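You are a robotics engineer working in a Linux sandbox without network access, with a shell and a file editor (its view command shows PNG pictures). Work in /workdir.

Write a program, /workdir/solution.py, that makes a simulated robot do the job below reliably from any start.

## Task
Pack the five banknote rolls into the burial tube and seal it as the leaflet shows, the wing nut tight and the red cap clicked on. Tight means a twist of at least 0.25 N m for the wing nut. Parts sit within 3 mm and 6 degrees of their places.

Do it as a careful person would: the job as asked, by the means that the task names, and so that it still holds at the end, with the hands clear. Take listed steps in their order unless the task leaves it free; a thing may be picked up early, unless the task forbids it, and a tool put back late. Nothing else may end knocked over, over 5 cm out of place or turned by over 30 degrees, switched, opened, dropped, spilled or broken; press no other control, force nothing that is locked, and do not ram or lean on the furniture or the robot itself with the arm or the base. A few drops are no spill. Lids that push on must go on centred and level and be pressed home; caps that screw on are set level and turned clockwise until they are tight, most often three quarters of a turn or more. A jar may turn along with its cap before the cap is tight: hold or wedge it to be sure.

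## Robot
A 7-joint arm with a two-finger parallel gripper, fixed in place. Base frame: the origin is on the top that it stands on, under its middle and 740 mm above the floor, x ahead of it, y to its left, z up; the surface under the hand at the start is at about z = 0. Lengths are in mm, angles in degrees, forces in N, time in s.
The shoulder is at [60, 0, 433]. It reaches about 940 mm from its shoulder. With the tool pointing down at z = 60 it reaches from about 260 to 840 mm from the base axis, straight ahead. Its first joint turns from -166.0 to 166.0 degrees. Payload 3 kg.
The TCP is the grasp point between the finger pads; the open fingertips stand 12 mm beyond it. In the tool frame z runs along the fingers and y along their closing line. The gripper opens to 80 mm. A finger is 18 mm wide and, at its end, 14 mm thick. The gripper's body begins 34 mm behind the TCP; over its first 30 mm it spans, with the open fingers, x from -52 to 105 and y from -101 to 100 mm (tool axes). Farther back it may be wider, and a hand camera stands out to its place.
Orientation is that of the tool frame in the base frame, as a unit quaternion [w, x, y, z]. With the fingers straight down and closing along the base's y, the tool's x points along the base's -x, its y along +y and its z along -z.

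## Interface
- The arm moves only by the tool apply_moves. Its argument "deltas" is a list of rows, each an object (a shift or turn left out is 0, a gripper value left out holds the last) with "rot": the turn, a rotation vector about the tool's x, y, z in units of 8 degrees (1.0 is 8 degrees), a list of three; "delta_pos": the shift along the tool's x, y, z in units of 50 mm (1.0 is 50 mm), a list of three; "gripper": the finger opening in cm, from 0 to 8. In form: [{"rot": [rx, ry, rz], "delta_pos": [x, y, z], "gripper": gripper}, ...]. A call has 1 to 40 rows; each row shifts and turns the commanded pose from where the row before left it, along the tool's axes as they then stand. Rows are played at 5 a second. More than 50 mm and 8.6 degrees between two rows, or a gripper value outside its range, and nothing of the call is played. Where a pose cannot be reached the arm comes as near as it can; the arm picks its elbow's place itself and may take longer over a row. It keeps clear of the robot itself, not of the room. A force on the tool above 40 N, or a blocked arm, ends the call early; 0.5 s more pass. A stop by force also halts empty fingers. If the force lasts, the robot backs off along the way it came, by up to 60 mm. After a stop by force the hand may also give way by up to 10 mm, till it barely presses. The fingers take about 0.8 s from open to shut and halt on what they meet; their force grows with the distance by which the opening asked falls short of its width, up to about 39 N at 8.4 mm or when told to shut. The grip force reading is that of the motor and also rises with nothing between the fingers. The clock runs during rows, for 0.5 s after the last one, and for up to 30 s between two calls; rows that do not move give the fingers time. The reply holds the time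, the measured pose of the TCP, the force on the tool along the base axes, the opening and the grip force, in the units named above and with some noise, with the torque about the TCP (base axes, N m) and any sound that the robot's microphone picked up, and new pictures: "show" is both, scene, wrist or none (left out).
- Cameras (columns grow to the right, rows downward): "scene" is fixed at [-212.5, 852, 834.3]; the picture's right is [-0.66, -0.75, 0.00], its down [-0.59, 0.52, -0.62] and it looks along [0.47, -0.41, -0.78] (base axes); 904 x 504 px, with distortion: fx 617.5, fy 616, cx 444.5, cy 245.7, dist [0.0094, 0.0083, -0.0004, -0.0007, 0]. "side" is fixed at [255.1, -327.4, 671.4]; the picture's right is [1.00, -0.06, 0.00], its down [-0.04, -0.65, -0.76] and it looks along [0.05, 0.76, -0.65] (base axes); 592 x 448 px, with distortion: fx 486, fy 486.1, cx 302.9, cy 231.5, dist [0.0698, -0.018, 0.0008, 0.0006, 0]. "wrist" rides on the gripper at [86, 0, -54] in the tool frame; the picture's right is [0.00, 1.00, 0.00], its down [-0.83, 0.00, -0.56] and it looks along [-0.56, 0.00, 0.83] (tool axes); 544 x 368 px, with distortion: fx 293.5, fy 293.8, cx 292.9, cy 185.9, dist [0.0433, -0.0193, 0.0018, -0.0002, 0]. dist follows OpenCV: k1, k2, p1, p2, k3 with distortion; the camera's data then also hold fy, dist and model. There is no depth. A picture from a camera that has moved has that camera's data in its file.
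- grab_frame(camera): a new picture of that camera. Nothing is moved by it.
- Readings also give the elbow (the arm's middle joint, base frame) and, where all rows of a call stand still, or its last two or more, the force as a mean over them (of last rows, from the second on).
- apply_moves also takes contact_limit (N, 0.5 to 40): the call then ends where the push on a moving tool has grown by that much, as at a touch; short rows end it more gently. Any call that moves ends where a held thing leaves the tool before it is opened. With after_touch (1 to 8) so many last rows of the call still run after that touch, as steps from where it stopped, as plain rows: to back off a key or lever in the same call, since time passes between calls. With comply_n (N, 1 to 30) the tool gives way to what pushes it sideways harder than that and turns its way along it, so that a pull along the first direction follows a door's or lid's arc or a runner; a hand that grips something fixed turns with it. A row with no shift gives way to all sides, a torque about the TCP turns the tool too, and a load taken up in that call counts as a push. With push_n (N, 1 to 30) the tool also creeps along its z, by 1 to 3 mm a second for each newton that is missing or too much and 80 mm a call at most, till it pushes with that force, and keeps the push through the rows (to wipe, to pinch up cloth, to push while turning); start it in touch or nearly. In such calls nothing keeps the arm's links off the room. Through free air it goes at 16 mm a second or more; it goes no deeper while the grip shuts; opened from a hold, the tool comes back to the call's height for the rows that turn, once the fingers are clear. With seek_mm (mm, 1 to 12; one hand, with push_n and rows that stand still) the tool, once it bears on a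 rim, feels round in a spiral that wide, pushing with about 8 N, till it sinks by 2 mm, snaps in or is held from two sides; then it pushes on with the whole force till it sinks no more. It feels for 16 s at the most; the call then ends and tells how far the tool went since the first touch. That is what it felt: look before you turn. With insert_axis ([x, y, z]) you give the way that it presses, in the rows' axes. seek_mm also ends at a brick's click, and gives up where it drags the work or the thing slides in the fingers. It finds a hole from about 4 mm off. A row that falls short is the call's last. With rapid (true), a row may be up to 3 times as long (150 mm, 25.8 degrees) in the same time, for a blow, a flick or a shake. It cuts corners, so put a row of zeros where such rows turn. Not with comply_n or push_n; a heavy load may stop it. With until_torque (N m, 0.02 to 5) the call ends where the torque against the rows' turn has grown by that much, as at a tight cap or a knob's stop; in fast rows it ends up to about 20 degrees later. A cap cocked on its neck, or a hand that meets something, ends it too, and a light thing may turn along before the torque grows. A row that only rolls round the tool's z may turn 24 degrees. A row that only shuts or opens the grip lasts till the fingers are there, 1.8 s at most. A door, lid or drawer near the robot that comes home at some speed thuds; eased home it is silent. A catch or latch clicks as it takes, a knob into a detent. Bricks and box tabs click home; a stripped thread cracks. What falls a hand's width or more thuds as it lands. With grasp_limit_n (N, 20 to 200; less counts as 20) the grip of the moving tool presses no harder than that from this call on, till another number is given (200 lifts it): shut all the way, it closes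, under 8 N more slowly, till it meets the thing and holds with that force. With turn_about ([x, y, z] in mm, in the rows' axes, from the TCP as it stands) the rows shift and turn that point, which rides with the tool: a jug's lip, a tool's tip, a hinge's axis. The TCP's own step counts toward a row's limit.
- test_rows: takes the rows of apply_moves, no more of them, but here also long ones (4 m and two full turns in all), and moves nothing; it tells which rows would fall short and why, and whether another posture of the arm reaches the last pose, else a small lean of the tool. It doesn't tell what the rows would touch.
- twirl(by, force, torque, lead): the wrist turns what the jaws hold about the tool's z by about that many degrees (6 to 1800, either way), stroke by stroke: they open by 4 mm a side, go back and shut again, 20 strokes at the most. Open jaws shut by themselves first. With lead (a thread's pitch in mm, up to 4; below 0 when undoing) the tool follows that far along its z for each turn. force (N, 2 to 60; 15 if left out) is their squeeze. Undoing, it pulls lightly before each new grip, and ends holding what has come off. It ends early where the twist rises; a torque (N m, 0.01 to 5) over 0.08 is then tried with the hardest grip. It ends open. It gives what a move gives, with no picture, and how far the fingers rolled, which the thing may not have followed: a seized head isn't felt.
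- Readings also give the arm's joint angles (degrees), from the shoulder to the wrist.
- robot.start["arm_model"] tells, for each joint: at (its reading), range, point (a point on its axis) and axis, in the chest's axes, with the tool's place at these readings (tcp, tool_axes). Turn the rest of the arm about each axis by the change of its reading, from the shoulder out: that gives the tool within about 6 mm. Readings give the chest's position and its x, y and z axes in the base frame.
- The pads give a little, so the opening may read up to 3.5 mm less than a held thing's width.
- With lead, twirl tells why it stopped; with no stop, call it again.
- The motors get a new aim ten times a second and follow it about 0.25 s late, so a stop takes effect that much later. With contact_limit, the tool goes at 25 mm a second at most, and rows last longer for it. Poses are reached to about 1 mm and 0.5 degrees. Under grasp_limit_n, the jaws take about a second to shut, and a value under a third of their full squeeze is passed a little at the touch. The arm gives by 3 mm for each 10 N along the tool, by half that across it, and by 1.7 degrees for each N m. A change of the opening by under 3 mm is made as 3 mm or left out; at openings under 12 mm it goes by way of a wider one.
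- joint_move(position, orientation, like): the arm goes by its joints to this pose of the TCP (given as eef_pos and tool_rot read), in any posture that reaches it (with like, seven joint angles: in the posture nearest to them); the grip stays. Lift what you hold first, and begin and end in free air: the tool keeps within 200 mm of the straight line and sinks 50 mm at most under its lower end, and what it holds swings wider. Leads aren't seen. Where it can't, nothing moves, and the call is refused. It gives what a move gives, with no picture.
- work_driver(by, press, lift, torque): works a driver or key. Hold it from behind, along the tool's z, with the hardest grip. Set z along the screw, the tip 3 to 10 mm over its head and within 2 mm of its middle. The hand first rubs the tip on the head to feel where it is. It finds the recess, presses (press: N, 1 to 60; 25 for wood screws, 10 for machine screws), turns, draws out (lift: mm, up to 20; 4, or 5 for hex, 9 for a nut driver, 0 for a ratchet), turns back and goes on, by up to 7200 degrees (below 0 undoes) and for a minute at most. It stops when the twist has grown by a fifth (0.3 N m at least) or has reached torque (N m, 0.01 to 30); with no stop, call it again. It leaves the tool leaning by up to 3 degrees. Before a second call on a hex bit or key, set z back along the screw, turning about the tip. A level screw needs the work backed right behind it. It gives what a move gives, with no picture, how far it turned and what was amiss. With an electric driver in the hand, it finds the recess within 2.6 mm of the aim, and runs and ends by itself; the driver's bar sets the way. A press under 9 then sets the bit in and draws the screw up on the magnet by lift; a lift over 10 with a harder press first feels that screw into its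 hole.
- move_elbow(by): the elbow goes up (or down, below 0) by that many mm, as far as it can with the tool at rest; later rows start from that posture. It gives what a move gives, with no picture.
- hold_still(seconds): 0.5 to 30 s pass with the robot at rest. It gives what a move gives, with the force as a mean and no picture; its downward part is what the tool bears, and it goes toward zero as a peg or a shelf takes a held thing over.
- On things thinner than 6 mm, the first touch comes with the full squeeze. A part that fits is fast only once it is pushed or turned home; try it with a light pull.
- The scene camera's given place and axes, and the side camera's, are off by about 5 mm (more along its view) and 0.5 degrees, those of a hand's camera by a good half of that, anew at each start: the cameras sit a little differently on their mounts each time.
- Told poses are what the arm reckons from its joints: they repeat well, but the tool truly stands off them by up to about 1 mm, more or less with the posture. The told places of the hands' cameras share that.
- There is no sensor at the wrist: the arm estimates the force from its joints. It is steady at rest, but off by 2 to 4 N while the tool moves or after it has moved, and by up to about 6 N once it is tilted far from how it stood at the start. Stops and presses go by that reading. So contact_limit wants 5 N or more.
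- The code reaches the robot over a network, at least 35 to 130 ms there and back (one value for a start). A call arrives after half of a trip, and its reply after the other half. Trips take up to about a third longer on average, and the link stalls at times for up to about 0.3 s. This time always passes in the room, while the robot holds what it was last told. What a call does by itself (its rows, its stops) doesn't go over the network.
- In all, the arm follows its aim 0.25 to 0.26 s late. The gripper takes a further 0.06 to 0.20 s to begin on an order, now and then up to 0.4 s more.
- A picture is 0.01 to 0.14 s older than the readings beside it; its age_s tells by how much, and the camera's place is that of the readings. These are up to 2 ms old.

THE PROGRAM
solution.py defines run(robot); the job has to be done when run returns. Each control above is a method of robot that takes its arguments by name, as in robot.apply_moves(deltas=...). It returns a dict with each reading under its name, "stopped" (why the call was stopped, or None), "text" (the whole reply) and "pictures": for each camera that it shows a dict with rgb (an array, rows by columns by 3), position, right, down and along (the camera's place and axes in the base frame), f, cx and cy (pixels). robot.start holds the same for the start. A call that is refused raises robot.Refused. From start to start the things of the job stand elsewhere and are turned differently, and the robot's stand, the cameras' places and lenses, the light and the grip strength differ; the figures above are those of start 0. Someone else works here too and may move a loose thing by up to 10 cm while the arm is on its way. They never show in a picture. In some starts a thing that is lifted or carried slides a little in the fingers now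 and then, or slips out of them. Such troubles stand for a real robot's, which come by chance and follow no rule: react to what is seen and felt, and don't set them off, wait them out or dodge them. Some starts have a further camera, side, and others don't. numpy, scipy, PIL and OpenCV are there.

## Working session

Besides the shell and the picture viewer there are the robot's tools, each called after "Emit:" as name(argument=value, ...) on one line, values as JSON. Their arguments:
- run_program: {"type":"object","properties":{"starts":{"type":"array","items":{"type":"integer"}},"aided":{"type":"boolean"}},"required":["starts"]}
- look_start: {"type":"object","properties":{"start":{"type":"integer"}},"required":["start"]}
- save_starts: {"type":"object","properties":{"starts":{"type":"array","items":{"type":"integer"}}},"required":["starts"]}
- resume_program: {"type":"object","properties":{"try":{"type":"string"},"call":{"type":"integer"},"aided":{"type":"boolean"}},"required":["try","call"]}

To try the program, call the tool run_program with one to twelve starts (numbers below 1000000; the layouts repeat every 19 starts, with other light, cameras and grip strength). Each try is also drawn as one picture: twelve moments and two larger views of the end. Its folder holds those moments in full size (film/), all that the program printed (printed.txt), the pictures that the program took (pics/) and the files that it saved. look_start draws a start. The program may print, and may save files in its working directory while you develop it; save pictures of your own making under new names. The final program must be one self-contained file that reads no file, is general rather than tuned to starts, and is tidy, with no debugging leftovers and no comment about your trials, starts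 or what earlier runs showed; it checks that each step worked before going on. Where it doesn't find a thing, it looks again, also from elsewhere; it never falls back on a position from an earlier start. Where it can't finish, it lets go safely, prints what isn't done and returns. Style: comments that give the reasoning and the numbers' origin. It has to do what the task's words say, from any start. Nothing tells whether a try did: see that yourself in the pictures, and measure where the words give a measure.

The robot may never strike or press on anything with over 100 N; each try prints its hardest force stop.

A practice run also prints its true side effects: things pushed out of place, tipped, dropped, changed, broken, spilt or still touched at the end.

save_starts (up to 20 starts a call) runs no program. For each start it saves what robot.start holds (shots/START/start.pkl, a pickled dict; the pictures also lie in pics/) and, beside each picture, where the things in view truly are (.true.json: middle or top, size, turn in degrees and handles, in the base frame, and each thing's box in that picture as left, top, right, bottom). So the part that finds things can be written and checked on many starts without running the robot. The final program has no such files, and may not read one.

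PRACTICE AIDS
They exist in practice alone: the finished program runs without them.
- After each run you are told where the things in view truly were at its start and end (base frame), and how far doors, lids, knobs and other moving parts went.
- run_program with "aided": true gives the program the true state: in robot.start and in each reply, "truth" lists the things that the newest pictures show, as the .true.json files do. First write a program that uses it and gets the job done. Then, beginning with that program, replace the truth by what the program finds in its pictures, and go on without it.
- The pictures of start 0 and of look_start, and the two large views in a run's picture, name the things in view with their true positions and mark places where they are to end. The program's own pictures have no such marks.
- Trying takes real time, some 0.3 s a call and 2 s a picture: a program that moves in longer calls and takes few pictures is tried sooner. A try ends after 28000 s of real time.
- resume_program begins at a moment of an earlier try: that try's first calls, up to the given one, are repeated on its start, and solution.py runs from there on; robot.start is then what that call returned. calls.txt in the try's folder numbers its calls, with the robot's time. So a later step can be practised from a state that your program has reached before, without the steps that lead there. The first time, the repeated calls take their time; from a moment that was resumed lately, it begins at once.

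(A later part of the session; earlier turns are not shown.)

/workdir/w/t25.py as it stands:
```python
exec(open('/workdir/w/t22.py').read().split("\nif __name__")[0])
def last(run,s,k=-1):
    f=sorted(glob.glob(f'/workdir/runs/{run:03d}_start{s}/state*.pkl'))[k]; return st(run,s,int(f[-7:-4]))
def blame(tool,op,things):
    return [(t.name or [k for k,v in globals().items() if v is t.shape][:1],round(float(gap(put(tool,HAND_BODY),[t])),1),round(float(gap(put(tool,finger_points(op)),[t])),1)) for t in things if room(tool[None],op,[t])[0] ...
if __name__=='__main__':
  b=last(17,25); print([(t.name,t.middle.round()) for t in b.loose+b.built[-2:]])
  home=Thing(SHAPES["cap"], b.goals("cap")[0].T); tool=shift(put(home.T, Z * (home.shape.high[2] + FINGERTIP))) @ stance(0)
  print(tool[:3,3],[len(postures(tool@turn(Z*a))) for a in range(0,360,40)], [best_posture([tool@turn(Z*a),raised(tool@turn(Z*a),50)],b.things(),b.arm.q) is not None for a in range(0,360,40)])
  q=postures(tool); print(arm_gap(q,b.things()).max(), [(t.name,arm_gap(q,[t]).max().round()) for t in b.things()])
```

```bash
cd /workdir && ls && wc -l src/* && cat src/c_arm.py
```

```text
pics
runs
shots
solution.py
src
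start0
w
   296 src/a_geo.py
    59 src/b_parts.py
   291 src/c_arm.py
   210 src/d_eye.py
   280 src/e_find.py
   222 src/f_bench.py
   195 src/g_plan.py
   185 src/h_hand.py
   352 src/i_job.py
  2090 total
# ---------------------------------------------------------------------------------------------
# The robot's body. Lengths and ranges are those of robot.start["arm_model"] with all joints at 0;
# the joints turn about z and y by turns.

SHOULDER = np.array([60.0, 0.0, 433.0])
LINKS = np.array([[0, 0, 0], [0, 0, 0], [0, 0, 316], [82.5, 0, 0], [-82.5, 0, 384], [0, 0, 0],
                  [-88, 0, 207]], float)
RANGES = np.array([[-164, 164], [-99, 99], [-164, 164], [6, 174], [-164, 164], [-33, 179],
                   [-209, 119]], float)

# The stand: plate, column and camera mast. Then the arm's own foot.
STAND = Thing(Shape([box((-210, 153), (-130, 215), (66, 101)), Tube(95, 0, 70),
                     Tube(38, 100, 1500, at=(-160, 170))], 40), np.eye(4))
TRUNK = Thing(Shape([Tube(76, 100, 250, at=(60, 0)), box((-100, 60), (-95, 95), (100, 235)),
                     Tube(66, 250, 400, at=(60, 0))]), np.eye(4))

# Balls that cover the links: (joint, x, y, z, radius) in the frame behind that joint.
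BALLS = np.array([
    (0, 0, -68, 0, 60), (0, 0, 0, 0, 62), (0, 0, 68, 0, 60), (0, 0, -35, -65, 60),
    (1, 0, 35, 65, 60), (1, 0, 0, 135, 60), (2, 0, 0, -110, 60), (2, 25, 20, -55, 60),
    (3, 0, 58, 0, 56), (3, 0, 0, 0, 58), (3, 0, -58, 0, 56), (3, -50, -25, 50, 60),
    (4, 0, 0, -275, 60), (4, 0, 10, -220, 60), (4, 0, 48, -175, 48), (4, 0, 75, -130, 42),
    (4, 0, 85, -90, 42), (4, 0, 85, -48, 46), (4, 0, 80, 0, 53), (4, 0, 35, 0, 55),
    (5, 0, -8, 0, 53), (5, -45, 0, 0, 52), (5, -88, 0, -40, 49), (5, -88, 0, -5, 49),
    (5, -88, 0, 35, 48), (6, 0, 0, -135, 49), (6, 16, -62, -124, 29), (6, -16, -62, -124, 29),
    (6, 0, 62, -113, 16), (6, 0, 90, -113, 16),
    (6, 0, -72, -68, 42), (6, 0, 0, -68, 42), (6, 0, 72, -68, 42), (6, 92, 0, -66, 24),
    (6, -38, 0, -62, 26), (6, 0, 45, -10, 24), (6, 0, -45, -10, 24)], float)
UPPER_ARM, FOREARM, WRIST, HAND = slice(0, 8), slice(8, 17), slice(17, 30), slice(30, None)


def lattice(block, pitch):
    """Points all over a block of eight corners that are listed as by box()."""
    c = block.corners.reshape(2, 2, 2, 3)
    counts = [int(np.ceil(norm(np.diff(c, axis=k), axis=-1).max() / pitch)) + 1 for k in range(3)]
    weights = [np.c_[np.linspace(1, 0, n), np.linspace(0, 1, n)] for n in counts]
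    outer = np.ones(counts, bool)
    outer[1:-1, 1:-1, 1:-1] = False
    return np.einsum("ia,jb,kc,abcd->ijkd", *weights, c)[outer]


def fingers(opening):
    """Tip, slanting shank and root of both fingers, in the tool frame."""
    pieces = [((-9, 9), [(0, 12), (0, -3.5), (14, 12), (14, -3.5)]),
              ((-10, 10), [(6, -3.5), (15, -24), (15.5, -3.5), (31, -24)]),
              ((-10.5, 10.5), [(12, -24), (12, -34), (31, -24), (31, -34)])]
    return [Block([(x, side * (opening / 2 + out), z) for x in xs for out, z in outline])
            for side in (1, -1) for xs, outline in pieces]


# The palm, the box on its back, the camera and its stalk.
HAND_BODY = np.concatenate([lattice(block, 7.5) for block in (
    Block([(s * x, y, z) for s in (-1, 1) for y in (-101, 101) for x, z in ((19, -34), (27, -104))]),
    box((-52, -24), (-16, 16), (-82, -42)),
    prism([(73, -64), (99, -47), (86, -86), (112, -68)], (-14, 14)),
    prism([(24, -102), (24, -87), (84, -81), (78, -68)], (-6, 6)))])


@lru_cache(maxsize=None)
def finger_points(opening):
    return np.concatenate([lattice(block, 5.0) for block in fingers(opening)])


def hand_points(opening):
    return np.concatenate([HAND_BODY, finger_points(round(opening * 2) / 2)])


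def frames(q):
    """The poses behind the seven joints, the last being the tool's; q may hold many postures."""
    q = np.asarray(q, float)
    out = np.zeros(q.shape + (4, 4))
    place, R = SHOULDER, np.eye(3)
    for i in range(7):
        place, R = place + R @ LINKS[i], R @ spin(1 if i % 2 else 2, q[..., i])
        out[..., i, :3, :3], out[..., i, :3, 3], out[..., i, 3, 3] = R, place, 1
    return out


def headroom(q):
    """Degrees left to each joint. The elbow's lower end is the straight arm, at 27 degrees."""
    low = np.maximum(RANGES[:, 0], [-999, -999, -999, 27, -999, -999, -999])
    return np.minimum(q - low, RANGES[:, 1] - q)


def postures(T):
    """All postures that reach a tool pose, found in closed form for each angle of the last joint:
    that fixes the wrist's middle, whose distance gives the elbow, and so on inward."""
    q7 = np.arange(*RANGES[6], 1.5)
    F6 = T[:3, :3] @ spin(2, -q7)
    wrist = T[:3, 3] - F6 @ LINKS[6] - SHOULDER
    upper, lower = LINKS[2] + LINKS[3], LINKS[4]
    cosine = ((wrist ** 2).sum(1) - upper @ upper - lower @ lower) / (2 * norm(upper) * norm(lower))
    found = []
    with np.errstate(invalid="ignore"):
        q4 = np.degrees(np.arccos(cosine) + np.arccos(unit(upper) @ unit(lower)))
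        in4, in6 = spin(1, -q4) @ upper + lower, np.einsum("nji,nj->ni", F6, wrist)
        roll = np.degrees(np.arcsin(-in6[:, 1] / in4[:, 0]))
        for q5 in (roll, wrap(180 - roll)):
            q6 = np.arctan2(in4[:, 0] * np.cos(np.radians(q5)), in4[:, 2]) - np.arctan2(in6[:, 0], in6[:, 2])
            q6 = wrap(np.degrees(q6) - RANGES[5].mean()) + RANGES[5].mean()
            F3 = F6 @ spin(1, -q6) @ spin(2, -q5) @ spin(1, -q4)
            for s in (1, -1):
                shoulder = np.degrees([np.arctan2(s * F3[:, 1, 2], s * F3[:, 0, 2]), s * np.arccos(F3[:, 2, 2]),
                                       np.arctan2(s * F3[:, 2, 1], -s * F3[:, 2, 0])])
                found.append(np.c_[shoulder.T, q4, q5, q6, q7])
        found = np.concatenate(found)
        return found[(headroom(found) > 3).all(1)]


def follow(q, path):
    """The postures that rows along a path lead to: the arm takes the least joint motion."""
    trail = [q]
    scale = np.array([0.003] * 3 + [1.0] * 3)      # brings mm and radians to a like size
    for T in path:
        for _ in range(2):
            F = frames(q)
            axes = np.where((np.arange(7) % 2)[:, None], F[..., :3, 1], F[..., :3, 2])
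            tool = F[:, 6]
            J = np.concatenate([np.cross(axes, tool[:, None, :3, 3] - F[..., :3, 3]), axes], -1) * scale
            error = np.c_[T[:3, 3] - tool[:, :3, 3], np.cross(tool[:, :3, :3], T[:3, :3], axis=-2).sum(-1) / 2]
            weights = np.linalg.solve(np.swapaxes(J, 1, 2) @ J + 1e-5 * np.eye(6), (error * scale)[..., None])
            q = q + np.degrees(J @ weights)[..., 0]
        trail.append(q)
    return np.stack(trail, 1)


def arm_gap(q, things):
    """The least gap of the arm's links to the things and to the robot itself."""
    F = frames(q)[..., BALLS[:, 0].astype(int), :, :]
    P, r = np.einsum("...ij,...j->...i", F[..., :3, :3], BALLS[:, 1:4]) + F[..., :3, 3], BALLS[:, 4]
    links, outer = slice(4, HAND.start), slice(WRIST.start, None)
    least = np.minimum(gap(P[..., links, :], things, r[links]), gap(P[..., outer, :], [TRUNK], r[outer]))
    for a, b in ((UPPER_ARM, outer), (FOREARM, HAND)):
        apart = norm(P[..., a, None, :] - P[..., None, b, :], axis=-1) - r[a, None] - r[b]
        least = np.minimum(least, apart.min((-1, -2)))
    return least


def strain(q):
    """How awkward a posture is: joints near their ends, the elbow or wrist swung out."""
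    return (0.25 * (np.clip(16 - headroom(q), 0, None) ** 2).sum(-1)
            + 0.25 * np.abs(q[..., 2]) + 0.15 * np.abs(q[..., 4]) + np.clip(np.abs(q[..., 4]) - 110, 0, None))


def journey(a, b):
    """The effort of a joint move, in degrees; the last joint alone does little harm."""
    return norm((b - a) * [1, 1, 1, 1, 0.8, 0.8, 0.5], axis=-1)


ARM_MARGIN = 10.0       # the balls are generous, so the true gap is wider


def best_posture(path, things, near):
    """The cost and the postures along a path of tool poses, or None where the arm can't make it.
    The path begins at its tightest pose; rows retrace it the same way in both directions."""
    q = postures(path[0])
    if not len(q):
        return None
    q = q[np.argsort(strain(q) + 0.2 * journey(near, q))]
    _, first = np.unique((q / 14).round(), axis=0, return_index=True)
    steps = [T for A, B in zip(path, path[1:]) for T in between(A, B, 20, 10)]
    trails = follow(q[np.sort(first)[:40]], steps)
    arrives = norm(frames(trails[:, -1])[:, 6, :3, 3] - path[-1][:3, 3], axis=1) < 1
    trails = trails[arrives & (headroom(trails).min((1, 2)) > 3)]
    if not len(trails):
        return None
    clear = arm_gap(trails, things).min(1)
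    cost = strain(trails).max(1) + 0.2 * journey(near, trails[:, -1]) + 2 * np.clip(25 - clear, 0, None)
    cost[clear < ARM_MARGIN] = np.inf
    best = cost.argmin()
    return (cost[best], trails[best]) if np.isfinite(cost[best]) else None


def route(start, goal, things, points):
    """Postures to pass so that joint moves from start to goal keep the arm and the points (the
    hand and its load, in the tool frame) clear: straight, or by way of postures out of a cloud
    that lies above the straight way. Branches grow through the cloud from both ends till they meet."""
    def room(q):
        tool = put(frames(q)[..., 6, :, :], points)
        return np.minimum(gap(tool, things + [TRUNK]), arm_gap(q, things) + 12)

    margin = min(22.0, room(np.array([start, goal])).min() - 2)

    def free(a, b):
        way = np.linspace(a, b, int(np.abs(b - a).max() / 2.5) + 2)
        return all(room(part).min() >= margin for part in (way[::6], way))

    if free(start, goal):
        return [goal]
    cloud = np.concatenate([follow(q[None], between(T, raised(T, 280), 20, 10))[0, 2::3]
                            for q in np.linspace(start, goal, 5) for T in [frames(q)[6]]])
    random, trees = np.random.default_rng(0), ([[start]], [[goal]])

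    def length(way):        # each stop costs time too
        return journey(np.array(way[:-1]), np.array(way[1:])).sum() + 25 * len(way)

    for spread in (0, 12, 25, 40, 60, 60):
        stops = np.repeat(cloud, 3, axis=0) + random.normal(0, spread, (3 * len(cloud), 7)) if spread else cloud
        for tree, q in itertools.product(trees, stops[(headroom(stops).min(1) > 4) & (room(stops) > margin)]):
            nearest = min(tree, key=lambda branch: journey(branch[-1], q))
            tree += itertools.islice((branch + [q] for branch in (tree[0], nearest) if free(branch[-1], q)), 1)
        pairs = sorted(itertools.product(*trees), key=lambda pair: journey(pair[0][-1], pair[1][-1]))[:150]
        for out, back in sorted(pairs, key=lambda pair: length(pair[0] + pair[1][::-1])):
            if free(out[-1], back[-1]):
                return out[1:] + back[::-1][np.array_equal(out[-1], back[-1]):]
    raise Trouble("no clear way for the arm")


def straight_legs(a, b):
    """A joint move in legs that joint_move takes as they are: it allows 200 mm of bulge and
    50 mm of sag."""
    P = frames(np.linspace(a, b, 15))[:, 6, :3, 3]
    bulge = norm(P - np.linspace(P[0], P[-1], 15), axis=1).max()
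    if bulge < 150 and P[:, 2].min() > min(P[0, 2], P[-1, 2]) - 30:
        return [b]
    return straight_legs(a, (a + b) / 2) + straight_legs((a + b) / 2, b)


class Arm:
    """The robot's controls in the base frame. Rows count from the commanded pose, kept in aim."""

    def __init__(self, robot):
        self.robot, self.clicked = robot, False
        self.note(robot.start)
        self.aim = self.tool

    def note(self, reply):
        w, x, y, z = reply["tool_rot"]
        self.reply, self.width = reply, reply["width"]
        self.tool = pose(Rotation.from_quat([x, y, z, w]).as_matrix(), reply["eef_pos"])
        self.q, self.force = np.array(reply["joint angles"]), np.array(reply["force"])
        self.clicked |= bool(re.search("heard: .*(snap|click)", reply.get("text", "")))
        return reply

    def astray(self):
        """Poses are reached to 1 mm and 0.5 degrees; more means a load or a lost aim."""
        return norm(self.tool[:3, 3] - self.aim[:3, 3]) > 1.6 or norm(twist(self.tool, self.aim)) > 0.9

    def move(self, *targets, speed=200.0, sweep=8.0, opening=None, rest=0, loaded=False, **options):
        """Straight lines through the targets at speed mm/s; a target may be a pair (pose, speed).
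        Returns why the call was stopped, or None. Unless loaded, a lost aim is taken anew."""
        if not loaded and self.astray():
            self.aim = self.tool
        path = [self.aim]
        for target in targets:
            T, pace = target if isinstance(target, tuple) else (target, speed)
            path += between(path[-1], T, pace / 5, sweep)
        rows = [{"rot": (twist(A, B) / 8).round(6).tolist(), "delta_pos": (put(inv(A), B[:3, 3]) / 50).round(6).tolist()}
                for A, B in zip(path, path[1:])] + [{} for _ in range(rest)]
        if opening is not None:
            rows[0]["gripper"] = float(np.clip(opening, 0, 80)) / 10
        show = options.pop("show", None)
        for first in range(0, len(rows), 40):
            extra = {"show": show} if show and first + 40 >= len(rows) else {}
            reply = self.note(self.robot.apply_moves(deltas=rows[first:first + 40], **options, **extra))
            if reply["stopped"]:
                self.aim = self.tool
                return reply["stopped"]
        self.aim = path[-1]
        return None

    def glide(self, *targets, **options):
        """A move through free air, which has to arrive."""
        stopped = self.move(*targets, **options)
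        if stopped or norm(self.tool[:3, 3] - self.aim[:3, 3]) > 5:
            raise Trouble(f"the hand did not arrive ({stopped})")

    def grip(self, opening, **options):
        self.move(opening=opening, rest=1, loaded=True, **options)

    def travel(self, goal, things, points):
        """Go to a posture by the joints, round the things."""
        for stop in route(self.q, goal, things, points):
            for q in straight_legs(self.q, stop):
                self.leg(q)

    def leg(self, q, halvings=3):
        """One joint move. A refused one is made in halves, and a refused short one by rows."""
        T = frames(q)[6]
        x, y, z, w = Rotation.from_matrix(T[:3, :3]).as_quat().tolist()
        try:
            self.note(self.robot.joint_move(position=T[:3, 3].tolist(), orientation=[w, x, y, z], like=q.tolist()))
        except self.robot.Refused:
            if not halvings:
                return self.glide(T)
            self.leg((self.q + q) / 2, halvings - 1)
            return self.leg(q, halvings - 1)
        self.aim = self.tool if self.reply["stopped"] else T
        if self.reply["stopped"]:
            raise Trouble(f"the arm was stopped on its way ({self.reply['stopped']})")
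```

```bash
cd /workdir && cat w/t37.py && cat w/build.py && cat w/dev.py && cat w/ed.py
```

```text
exec(open('/workdir/w/t25.py').read().split("if __name__=='__main__':\n  b=last")[0])
b=last(19,71); print([(t.name,t.middle.round()) for t in b.loose+b.built[-2:]],b.arm.q,b.leaflet.middle)
hold=HOLDS['nut'][0]; tip=put(b.built[-1].T @ hold.T, Z * FINGERTIP); print(tip)
for heading in range(0,360,20):
    start = shift(tip) @ stance(heading, 0) @ shift(-Z * FINGERTIP)
    path = [start @ turn(Z * angle) for angle in (240,120,0)] + [raised(start, 50)]
    q=postures(path[0])
    if not len(q): print(heading,'none'); continue
    steps = [T for A, B in zip(path, path[1:]) for T in between(A, B, 20, 10)]
    tr_=follow(q,steps); arr=norm(frames(tr_[:, -1])[:, 6, :3, 3] - path[-1][:3, 3], axis=1) < 1; hr=headroom(tr_).min((1,2)); ok=arr&(hr>3)
    print(heading,len(q),arr.sum(),ok.sum(),hr.max().round(), ok.any() and arm_gap(tr_[ok],b.things()).min(1).max().round(), best_posture(path,b.things(),b.arm.q) is not None, tr_[hr.argmax()][[0,-1]].round().tolist())
import glob,sys
s=''.join(open(f).read() for f in sorted(glob.glob('/workdir/src/[a-y]_*.py')))
for f in sys.argv[1:]: s+='\n\n'+open(f).read()
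compile(s,'solution.py','exec'); open('/workdir/solution.py','w').write(s); print(s.count('\n'),'lines')
import pickle, os, time
np.set_printoptions(precision=1, suppress=True, linewidth=200)
def LOG(*a):
    with open('log.txt','a') as f: f.write(' '.join(map(str,a))+'\n')
_print=print
def print(*a): LOG(*a); _print(*a)
class Count:
    def __init__(s, r, n=0): s.r=r; s.n=n; s.start=r.start; s.Refused=r.Refused; s.truth=r.start.get('truth') or []
    def __getattr__(s, k):
        f=getattr(s.r,k)
        def g(**a):
            s.n+=1; o=f(**a)
            t=[l for l in o['text'].split('\n') if any(w in l.lower() for w in('sound','heard','thud','click','crack'))]
            if t: print(f'   #{s.n} SOUND',t)
            if o.get('stopped'): LOG(f'   #{s.n} STOP {k}:',o['stopped'][:170])
            if o.get('truth'): s.truth=o['truth']
            return o
        return g
def _draw(view,things,others,zoom,label,size=300):
    im=(255*(view.rgb[:,:,::-1]/255.)**.75).astype(np.uint8)
    u=view.pixels(zoom.skin).clip(0,view.size); m=(u.min(0)+u.max(0))/2; s=size/2/((u.max(0)-u.min(0)).max()/2+12); o=size/2-s*m
    im=cv2.warpAffine(im,np.array([[s,0,o[0]],[0,s,o[1]]]),(size,size),flags=cv2.INTER_CUBIC)
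    for t in things:
        for p in view.pixels(view.outline(t,[x for x in things if x is not t]+others)[0])*s+o: cv2.circle(im,(int(p[0]*16),int(p[1]*16)),10,(0,255,255) if t.shape.tint in('red','orange') else (0,0,255),-1,cv2.LINE_AA,4)
    cv2.putText(im,label,(3,14),0,.45,(255,255,0),1); return im
def LEAN(h): return round(float(np.degrees(np.arctan2(h.T[2,0],-h.T[2,2]))))
def _trace(self,what,thing=None,found=None,views=None,group=None,goal=None,hold=None,**d):
    if hold: d['lean']=LEAN(hold); d['w']=float(hold.width)
    a=self.arm; n=self.robot.n; s=f"#{n} {a.reply['clock']:.0f}s {what}"
    if found is not None:
        s+=f" {found.name} d{found.middle-thing.middle} r{thing.T[:3,:3]@twist(thing.T,found.T)}"
        TT=[t for t in self.robot.truth if t['name'].split()[-1]==found.name]
        if TT: t=min(TT,key=lambda t:norm(t['centre']-found.middle)); s+=f" E{found.middle-t['centre']} t{tilt_of(found.T):.0f}/{t['tilt']}"
        cv2.imwrite(f'v{n:03d}_{what.replace(" ","")}.png',_draw(views[-1],group or [found],[],found,f'{n} {what} {found.name}'))
        v=views[-1]; pickle.dump(dict(rgb=v.rgb.astype(np.uint8),T=v.T,told=v.told,focal=v.focal,centre=v.centre,dist=v.dist,clear=v.clear,tool=a.tool,width=a.width,name=found.name,thing=thing.T,found=found.T),open(f'p{n:03d}_{what.replace(" ","")}.pkl','wb'))
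    else:
        s+=f" p{a.tool[:3,3]} w{a.width} g{a.reply['grasp_force']} F{a.force}"
        if goal is not None: s+=f" off{a.tool[:3,3]-goal[:3,3]}"
    LOG(s,' '.join(f'{k}={round(v,2) if isinstance(v,float) else v}' for k,v in d.items() if v is not None and k!='stopped'))
Hands.trace=_trace
_persist=Job.persist
def _p(self,name,work): _persist(self,name,work); save(self,name)
Job.persist=_p
_run=run
def run(robot): _run(Count(robot))
def save(b,tag):
    st=dict(n=b.robot.n,mount=b.mount,camera=b.camera,board=b.board.T,foot=b.foot.T,leaflet=b.leaflet.T,loose=[(t.name,t.T,t.doubt) for t in b.loose],built=[(t.name,t.T,False) for t in b.built],held=b.held and (b.held.name,b.held.T),aim=b.arm.aim)
    pickle.dump(st,open(f'state{b.robot.n:03d}.pkl','wb')); LOG(f'== {tag} at call {b.robot.n}')
def restore(cls,robot,st):
    b=cls.__new__(cls); b.robot=Count(robot,st['n']); b.arm=Arm(b.robot); A=np.array
    b.mount,b.camera=A(st['mount']),A(st['camera']); b.lay_out(A(st['board'])); b.foot=Thing(FOOT,A(st['foot'])); b.leaflet=Thing(LEAFLET,A(st['leaflet']))
    b.hold=None; b.loose,b.built=([Thing(SHAPES[x[0]],A(x[1]),*x[2:]) for x in st[k]] for k in('loose','built')); b.held=st['held'] and Thing(SHAPES[st['held'][0]],A(st['held'][1])); b.arm.aim=A(st['aim'])
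    return b
def sub(f,a,b):
    f=[x for x in __import__('glob').glob('/workdir/src/*.py') if x.split('/')[-1].startswith(f)][0]
    s=open(f).read(); assert s.count(a)==1,(f,a,s.count(a)); open(f,'w').write(s.replace(a,b))
def cut(f,a,z,b):
    "replace from a up to (not including) z"
    f=[x for x in __import__('glob').glob('/workdir/src/*.py') if x.split('/')[-1].startswith(f)][0]
    s=open(f).read(); assert s.count(a)==1,(f,a,s.count(a)); i=s.index(a); k=s.index(z,i+len(a)) if z else len(s); open(f,'w').write(s[:i]+b+s[k:])
```

```bash
cd /workdir && cat src/a_geo.py src/b_parts.py
```

```text
"""Pack five banknote rolls into the burial tube and seal it, in the leaflet's order:
seal ring, drying puck, roll carrier, rolls, pipe, lid, washer, wing nut, red cap.

Every part is a small solid model. The models are fitted to the edges in the hand camera's
pictures, and the same models keep the hand and the arm clear of things. Sizes of parts and of
the hand were measured in close pictures. Units: mm, degrees, N; poses are 4 x 4 matrices.
"""
import itertools
import re
from functools import cached_property, lru_cache, partial

import cv2
import numpy as np
from scipy.spatial import ConvexHull
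from scipy.spatial.transform import Rotation

X, Y, Z = np.eye(3)
inv, norm = np.linalg.inv, np.linalg.norm


class Trouble(Exception):
    """A step did not work as planned; it may be tried again after a new look."""


# ---------------------------------------------------------------------------------------------
# Poses

def pose(rotation=np.eye(3), place=(0, 0, 0)):
    T = np.eye(4)
    T[:3, :3], T[:3, 3] = rotation, place
    return T


def shift(vector):
    return pose(place=vector)


def turn(vector):
    """The pose of a rotation vector in degrees."""
    return pose(Rotation.from_rotvec(vector, degrees=True).as_matrix())


def spin(axis, angle):
    """Rotation matrices about a coordinate axis (0, 1 or 2), for any array of angles."""
    c, s = np.cos(np.radians(angle)), np.sin(np.radians(angle))
    i, j = (axis + 1) % 3, (axis + 2) % 3
    R = np.zeros(np.shape(angle) + (3, 3))
    R[..., axis, axis], R[..., i, i], R[..., j, j], R[..., j, i], R[..., i, j] = 1, c, c, s, -s
    return R


def put(T, points):
    """Points carried by a pose, or by each of an array of poses."""
    points = np.asarray(points, float)
    if T.ndim == 2:
        return points @ T[:3, :3].T + T[:3, 3]
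    return points @ np.swapaxes(T[..., :3, :3], -1, -2) + T[..., None, :3, 3]


def unit(v):
    return v / (norm(v, axis=-1, keepdims=True) + 1e-9)


def wrap(angle, period=360):
    return (angle + period / 2) % period - period / 2


def heading_of(v):
    return np.degrees(np.arctan2(v[1], v[0]))


def tilt_of(T):
    return np.degrees(np.arccos(np.clip(T[2, 2], -1, 1)))


def twist(A, B):
    """The rotation vector from pose A to pose B, in A's axes."""
    return Rotation.from_matrix(A[:3, :3].T @ B[:3, :3]).as_rotvec(degrees=True)


def swing(a, b):
    """The shortest turn that takes direction a to direction b."""
    axis = np.cross(a, b)
    return turn(unit(axis) * np.degrees(np.arctan2(norm(axis), np.dot(a, b))))


def about(point, T):
    """The motion T made about a point instead of the origin."""
    return shift(point) @ T @ shift(-np.asarray(point))


def raised(T, height):
    return shift(Z * height) @ T


def between(A, B, stride, sweep):
    """Poses after A up to B, no more than stride mm and sweep degrees apart."""
    way, bend = B[:3, 3] - A[:3, 3], twist(A, B)
    count = max(1, int(np.ceil(max(norm(way) / stride, norm(bend) / sweep) - 1e-6)))
    return [shift(way * k / count) @ A @ turn(bend * k / count) for k in range(1, count + 1)]


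def stance(heading, lean=0.0):
    """A tool pose with the fingers down. The hand camera looks toward the heading; with lean
    above 0 the hand leans that way, which lifts the camera's side."""
    return pose(spin(2, heading) @ spin(1, lean) @ np.diag([-1.0, 1.0, -1.0]))


# ---------------------------------------------------------------------------------------------
# Solids

def line_points(a, b, pitch):
    """Points along a line, short of its ends, with their tangents."""
    a, b = np.asarray(a, float), np.asarray(b, float)
    count = max(1, int(norm(b - a) / pitch))
    return a + np.outer((np.arange(count) + 0.5) / count, b - a), np.tile(unit(b - a), (count, 1))


class Tube:
    """A rod, ring or cone along z: radius below (and on top), from z0 to z1, with a bore."""

    def __init__(self, radius, z0, z1, bore=0.0, top=None, at=(0.0, 0.0)):
        self.radius, self.z0, self.z1, self.bore, self.at = radius, z0, z1, bore, np.array(at)
        self.slope = 0.0 if top is None else (top - radius) / (z1 - z0)

    def radius_at(self, z):
        return self.radius + self.slope * (z - self.z0)

    def distance(self, P):
        rho, z = np.hypot(P[..., 0] - self.at[0], P[..., 1] - self.at[1]), P[..., 2]
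        side = rho - (self.radius_at(np.clip(z, self.z0, self.z1)) if self.slope else self.radius)
        if self.bore:
            side = np.maximum(side, self.bore - rho)
        end = np.maximum(self.z0 - z, z - self.z1)
        return np.where((side > 0) & (end > 0), np.hypot(side, end), np.maximum(side, end))

    def blocks(self, P, D, grow):
        """Whether the lines from P to P + D pass through the solid, grown by so much."""
        p, d = P[:, :2] - self.at, D[:, :2]
        a, b = (d * d).sum(1) + 1e-9, (p * d).sum(1)
        radius = min(self.radius, self.radius_at(self.z1)) + grow
        half = np.sqrt(np.maximum(b * b - a * ((p * p).sum(1) - radius ** 2), 0))
        ends = (np.array([[self.z0 - grow], [self.z1 + grow]]) - P[:, 2]) / (D[:, 2] + 1e-9)
        first = np.maximum(np.maximum((-b - half) / a, ends.min(0)), 0)
        last = np.minimum(np.minimum((-b + half) / a, ends.max(0)), 1)
        widest = np.maximum(norm(p + d * first[:, None], axis=1), norm(p + d * last[:, None], axis=1))
        return (first < last) & (widest > (self.bore and self.bore - grow))

    def creases(self, pitch):
        for z in (self.z0, self.z1):
            for r in filter(None, (self.radius_at(z), self.bore)):
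                a = np.linspace(0, 2 * np.pi, max(12, int(2 * np.pi * r / pitch)), endpoint=False)
                out = np.c_[np.cos(a), np.sin(a), 0 * a]
                yield np.r_[self.at, z] + r * out, np.cross(Z, out)

    def limbs(self, eye, pitch):
        """The two lines where the round side turns away from the eye."""
        off = eye[:2] - self.at
        cosine = self.radius_at(eye[2]) / (norm(off) + 1e-9)
        if abs(cosine) < 1:
            for a in np.arctan2(off[1], off[0]) + np.arccos(cosine) * np.array([1, -1]):
                out = np.array([np.cos(a), np.sin(a)])
                ends = [np.r_[self.at + out * self.radius_at(z), z] for z in (self.z0, self.z1)]
                yield line_points(*ends, pitch)


class Block:
    """The convex solid round some corners. Its distance errs on the near side."""

    def __init__(self, corners):
        self.corners = np.array(corners, float)
        self.planes = np.unique(ConvexHull(self.corners).equations.round(4) + 0.0, axis=0)

    def distance(self, P):
        flat = self.planes[:, :3] @ P.reshape(-1, 3).T + self.planes[:, 3:]
        return flat.max(0).reshape(P.shape[:-1])

    def blocks(self, P, D, grow):
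        outside, rate = self.planes[:, :3] @ P.T + self.planes[:, 3:] - grow, self.planes[:, :3] @ D.T + 1e-9
        meets = -outside / rate
        return np.where(rate < 0, meets, 0).max(0, initial=0) < np.where(rate > 0, meets, 1).min(0, initial=1)

    def creases(self, pitch):
        on = np.abs(self.corners @ self.planes[:, :3].T + self.planes[:, 3]) < 0.1
        for i, j in itertools.combinations(range(len(on)), 2):
            if (on[i] & on[j]).sum() >= 2:
                yield line_points(self.corners[i], self.corners[j], pitch)

    def limbs(self, eye, pitch):
        return ()


def box(xs, ys, zs):
    return Block(list(itertools.product(xs, ys, zs)))


def prism(outline, ys):
    """An outline of (x, z) points drawn out along y."""
    return Block([(x, y, z) for x, z in outline for y in ys])


def rectangle(half_x, half_y, z, x=0.0, y=0.0):
    corners = [(x + i * half_x, y + j * half_y, z) for i, j in ((1, 1), (-1, 1), (-1, -1), (1, -1))]
    return list(zip(corners, corners[1:] + corners[:1]))


def joined(pieces):
    return tuple(np.concatenate(column) for column in zip(*pieces))


class Shape:
    """Solids that move as one. pitch is the spacing of their edge points, tint their colour;
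    lines, if given, are the only edges that pictures are searched for. Above the height dome,
    edges are rounded off and show only against the background."""

    def __init__(self, solids, pitch=50.0, name=None, tint=None, lines=None, dome=np.inf):
        self.solids, self.pitch, self.name, self.tint, self.dome = solids, pitch, name, tint, dome
        self.skin, tangents = joined(piece for s in solids for piece in s.creases(pitch))
        self.drawn = lines is not None
        self.edges = (joined(line_points(a, b, pitch) for a, b in lines) if self.drawn
                      else (self.skin, tangents))
        extent = np.concatenate([self.skin] + [s.corners for s in solids if isinstance(s, Block)])
        self.low, self.high = extent.min(0), extent.max(0)
        self.middle = (self.low + self.high) / 2
        self.radius = norm(extent - self.middle, axis=1).max()

    def distance(self, P):
        return np.min([s.distance(P) for s in self.solids], axis=0)

    def blocks(self, P, eye, grow=-0.15):
        return np.any([s.blocks(P, eye - P, grow) for s in self.solids], axis=0)

    def outline(self, eye):
        """The edge points and tangents that an eye (in the shape's frame) can see."""
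        if self.drawn:
            return self.edges
        P, T = joined([self.edges] + [p for s in self.solids for p in s.limbs(eye, self.pitch)])
        keep = ~self.blocks(P, eye) & (norm(np.cross(unit(eye - P), T), axis=1) > 0.3)
        soft = P[:, 2] > self.dome
        if soft.any():
            keep[soft] &= ~self.blocks(P[soft], 2 * P[soft] - eye)
        return P[keep], T[keep]


class Thing:
    """A shape at a pose in the base frame. One in doubt needs a close look before it is taken."""

    def __init__(self, shape, T, doubt=False):
        self.shape, self.T, self.name, self.doubt = shape, T, shape.name, doubt

    def moved(self, motion):
        return Thing(self.shape, motion @ self.T)

    @property
    def middle(self):
        return put(self.T, self.shape.middle)

    @cached_property
    def skin(self):
        return put(self.T, self.shape.skin)

    @cached_property
    def bounds(self):
        corners = put(self.T, list(itertools.product(*zip(self.shape.low, self.shape.high))))
        return corners.min(0), corners.max(0)


def gap(points, things, radii=0.0, far=40.0):
    """For each set of points (the last axis but one), the least distance to any of the things.
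    Gaps wider than far are of no interest."""
    least = np.full(points.shape[:-1], far) + radii
    flat, out = points.reshape(-1, 3), least.reshape(-1)
    slack = far + np.max(radii)
    low, high = flat.min(0) - slack, flat.max(0) + slack
    for thing in things:
        shape = thing.shape
        if (thing.bounds[0] > high).any() or (thing.bounds[1] < low).any():
            continue
        local = thing.T[:3, :3].T @ flat.T - (thing.T[:3, 3] @ thing.T[:3, :3])[:, None]
        near = np.flatnonzero(((local > shape.low[:, None] - slack)
                               & (local < shape.high[:, None] + slack)).all(0))
        if len(near):
            out[near] = np.minimum(out[near], shape.distance(local[:, near].T))
    return (least - radii).min(-1)


def hidden(points, eye, things, grow=-0.15):
    """Which points lie behind any of the things, as seen from the eye."""
    out, rays = np.zeros(len(points), bool), unit(points - eye)
    for thing in things:
        near = np.flatnonzero(norm(np.cross(rays, thing.middle - eye), axis=1) < thing.shape.radius + grow + 1)
        if len(near):
            back = inv(thing.T)
            out[near] |= thing.shape.blocks(put(back, points[near]), put(back, eye), grow)
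    return out

# ---------------------------------------------------------------------------------------------
# The kit. A part's origin is the middle of its underside, with z up as in the leaflet.

BORE = 4.3                                  # all that goes on the 8 mm rod has this hole
CUPS = [put(turn(Z * 72 * k), X * 35.1) for k in range(5)]
CUP_FLOOR, CUP_RIM = 4.0, 21.5
WING = [(8.2, 1.3), (22.4, 8.2), (24.7, 18.0), (20.1, 21.3), (8.2, 11.5)]

SHAPES = {shape.name: shape for shape in (
    Shape([Tube(58, 0, 6, bore=52.1)], 6, "ring"),
    Shape([Tube(27, 0, 14, bore=4.5)], 3, "puck", "blue"),
    Shape([Tube(50.5, 0, CUP_FLOOR, bore=BORE), Tube(8, CUP_FLOOR, 48, bore=BORE)]
          + [Tube(15.15, CUP_FLOOR, CUP_RIM, bore=12.65, at=c[:2]) for c in CUPS], 5, "carrier"),
    Shape([Tube(10.7, 0, 2, top=12), Tube(12, 2, 63), Tube(12, 63, 65, top=10.7), Tube(1.7, -0.1, 65.1)],
          2.5, "roll", "orange"),
    Shape([Tube(55.2, 0, 110, bore=52.1)], 6, "pipe"),
    Shape([Tube(51.5, 0, 10, bore=BORE), Tube(57.8, 10, 16, bore=BORE), Tube(20.5, 16, 31.5, bore=BORE)], 4, "lid"),
    Shape([Tube(15, 0, 9, bore=4.4)], 2, "washer"),
    Shape([Tube(9.3, 0, 12, bore=4.2), Tube(9.3, 12, 13, bore=4.2, top=8.1), prism(WING, (-1.8, 1.8)),
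           prism([(-x, z) for x, z in WING], (-1.8, 1.8))], 1.8, "nut"),
    Shape([Tube(7.4, 0, 20.5, bore=4), Tube(7.4, 20.5, 23, top=4)], 1.5, "cap", "red", dome=20))}

SMALL = ("washer", "nut", "cap")

# The foot: a square plate, the spigot that ring and pipe go round, and the rod.
PLATE, SPIGOT, ROD_TIP = 10.0, 24.0, 186.0
FOOT = Shape([box((-60, 60), (-60, 60), (0, PLATE)), Tube(51.5, PLATE, SPIGOT, top=49.3),
              Tube(4, SPIGOT, ROD_TIP)], 5)

# Where each part's underside comes to rest, above the foot's: the heights of the parts under it.
# The nut slides down to where its thread takes, and is then screwed down onto the washer.
SEATS = {"ring": PLATE, "puck": SPIGOT, "carrier": SPIGOT + 14, "pipe": PLATE + 6, "lid": 116.0,
         "washer": 147.5, "nut": 164.0, "cap": 177.4}
NUT_DOWN, THREAD_PITCH = 156.5, 1.25        # an M8 thread

# The board's frame: the origin is on the table under its middle, x points to the leaflet, y along
# the board. Fixed on it are the foot's frame, two rails for the ring and five roll holders.
BOARD_TOP, RAIL_TOP, BOARD_HALF = 8.0, 14.0, np.array([150.0, 350.0])
FOOT_PLACE = np.array([30.0, 0.0, BOARD_TOP])
RAILS = [box((12, 128), (y - 3, y + 3), (BOARD_TOP, RAIL_TOP)) for y in (130, 190)]
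HOLDERS = [Tube(17, BOARD_TOP, 16, bore=12.8, at=(x, 295)) for x in range(-110, 111, 55)]
BOARD = Shape([box((-150, 150), (-350, 350), (0, BOARD_TOP))], 10,
              lines=rectangle(144, 344, BOARD_TOP) + rectangle(68.6, 68.6, 16, 30)
              + rectangle(60.8, 60.8, 16, 30))
FRAME = Shape([box((-38.6, 98.6), (-68.6, 68.6), (BOARD_TOP, 16))], 4,
              lines=rectangle(68.6, 68.6, 16, 30) + rectangle(60.8, 60.8, 16, 30))
FITTINGS = Shape(RAILS + HOLDERS, 6)

# The leaflet leans back at 60 degrees on a prop; the origin is under its lower edge.
CARD = [(0, -210, 5), (0, 210, 5), (148, 210, 266), (148, -210, 266)]
LEAFLET = Shape([prism([(-3, 0), (195, 0), (153, 266), (148, 266)], (-210, 210))], 10,
                lines=list(zip(CARD, CARD[1:] + CARD[:1])))
LEAFLET_PLACE = np.array([169.5, 0.0, 0.0])

# The table, and the two walls of the corner it stands in (the board's frame).
TABLE = Shape([box((-1500, 1500), (-1500, 1500), (-300, 0))], 500)
WALLS = Shape([box((365, 900), (-1500, 1500), (0, 1500)), box((-1500, 900), (620, 1200), (0, 1500))], 500)
```

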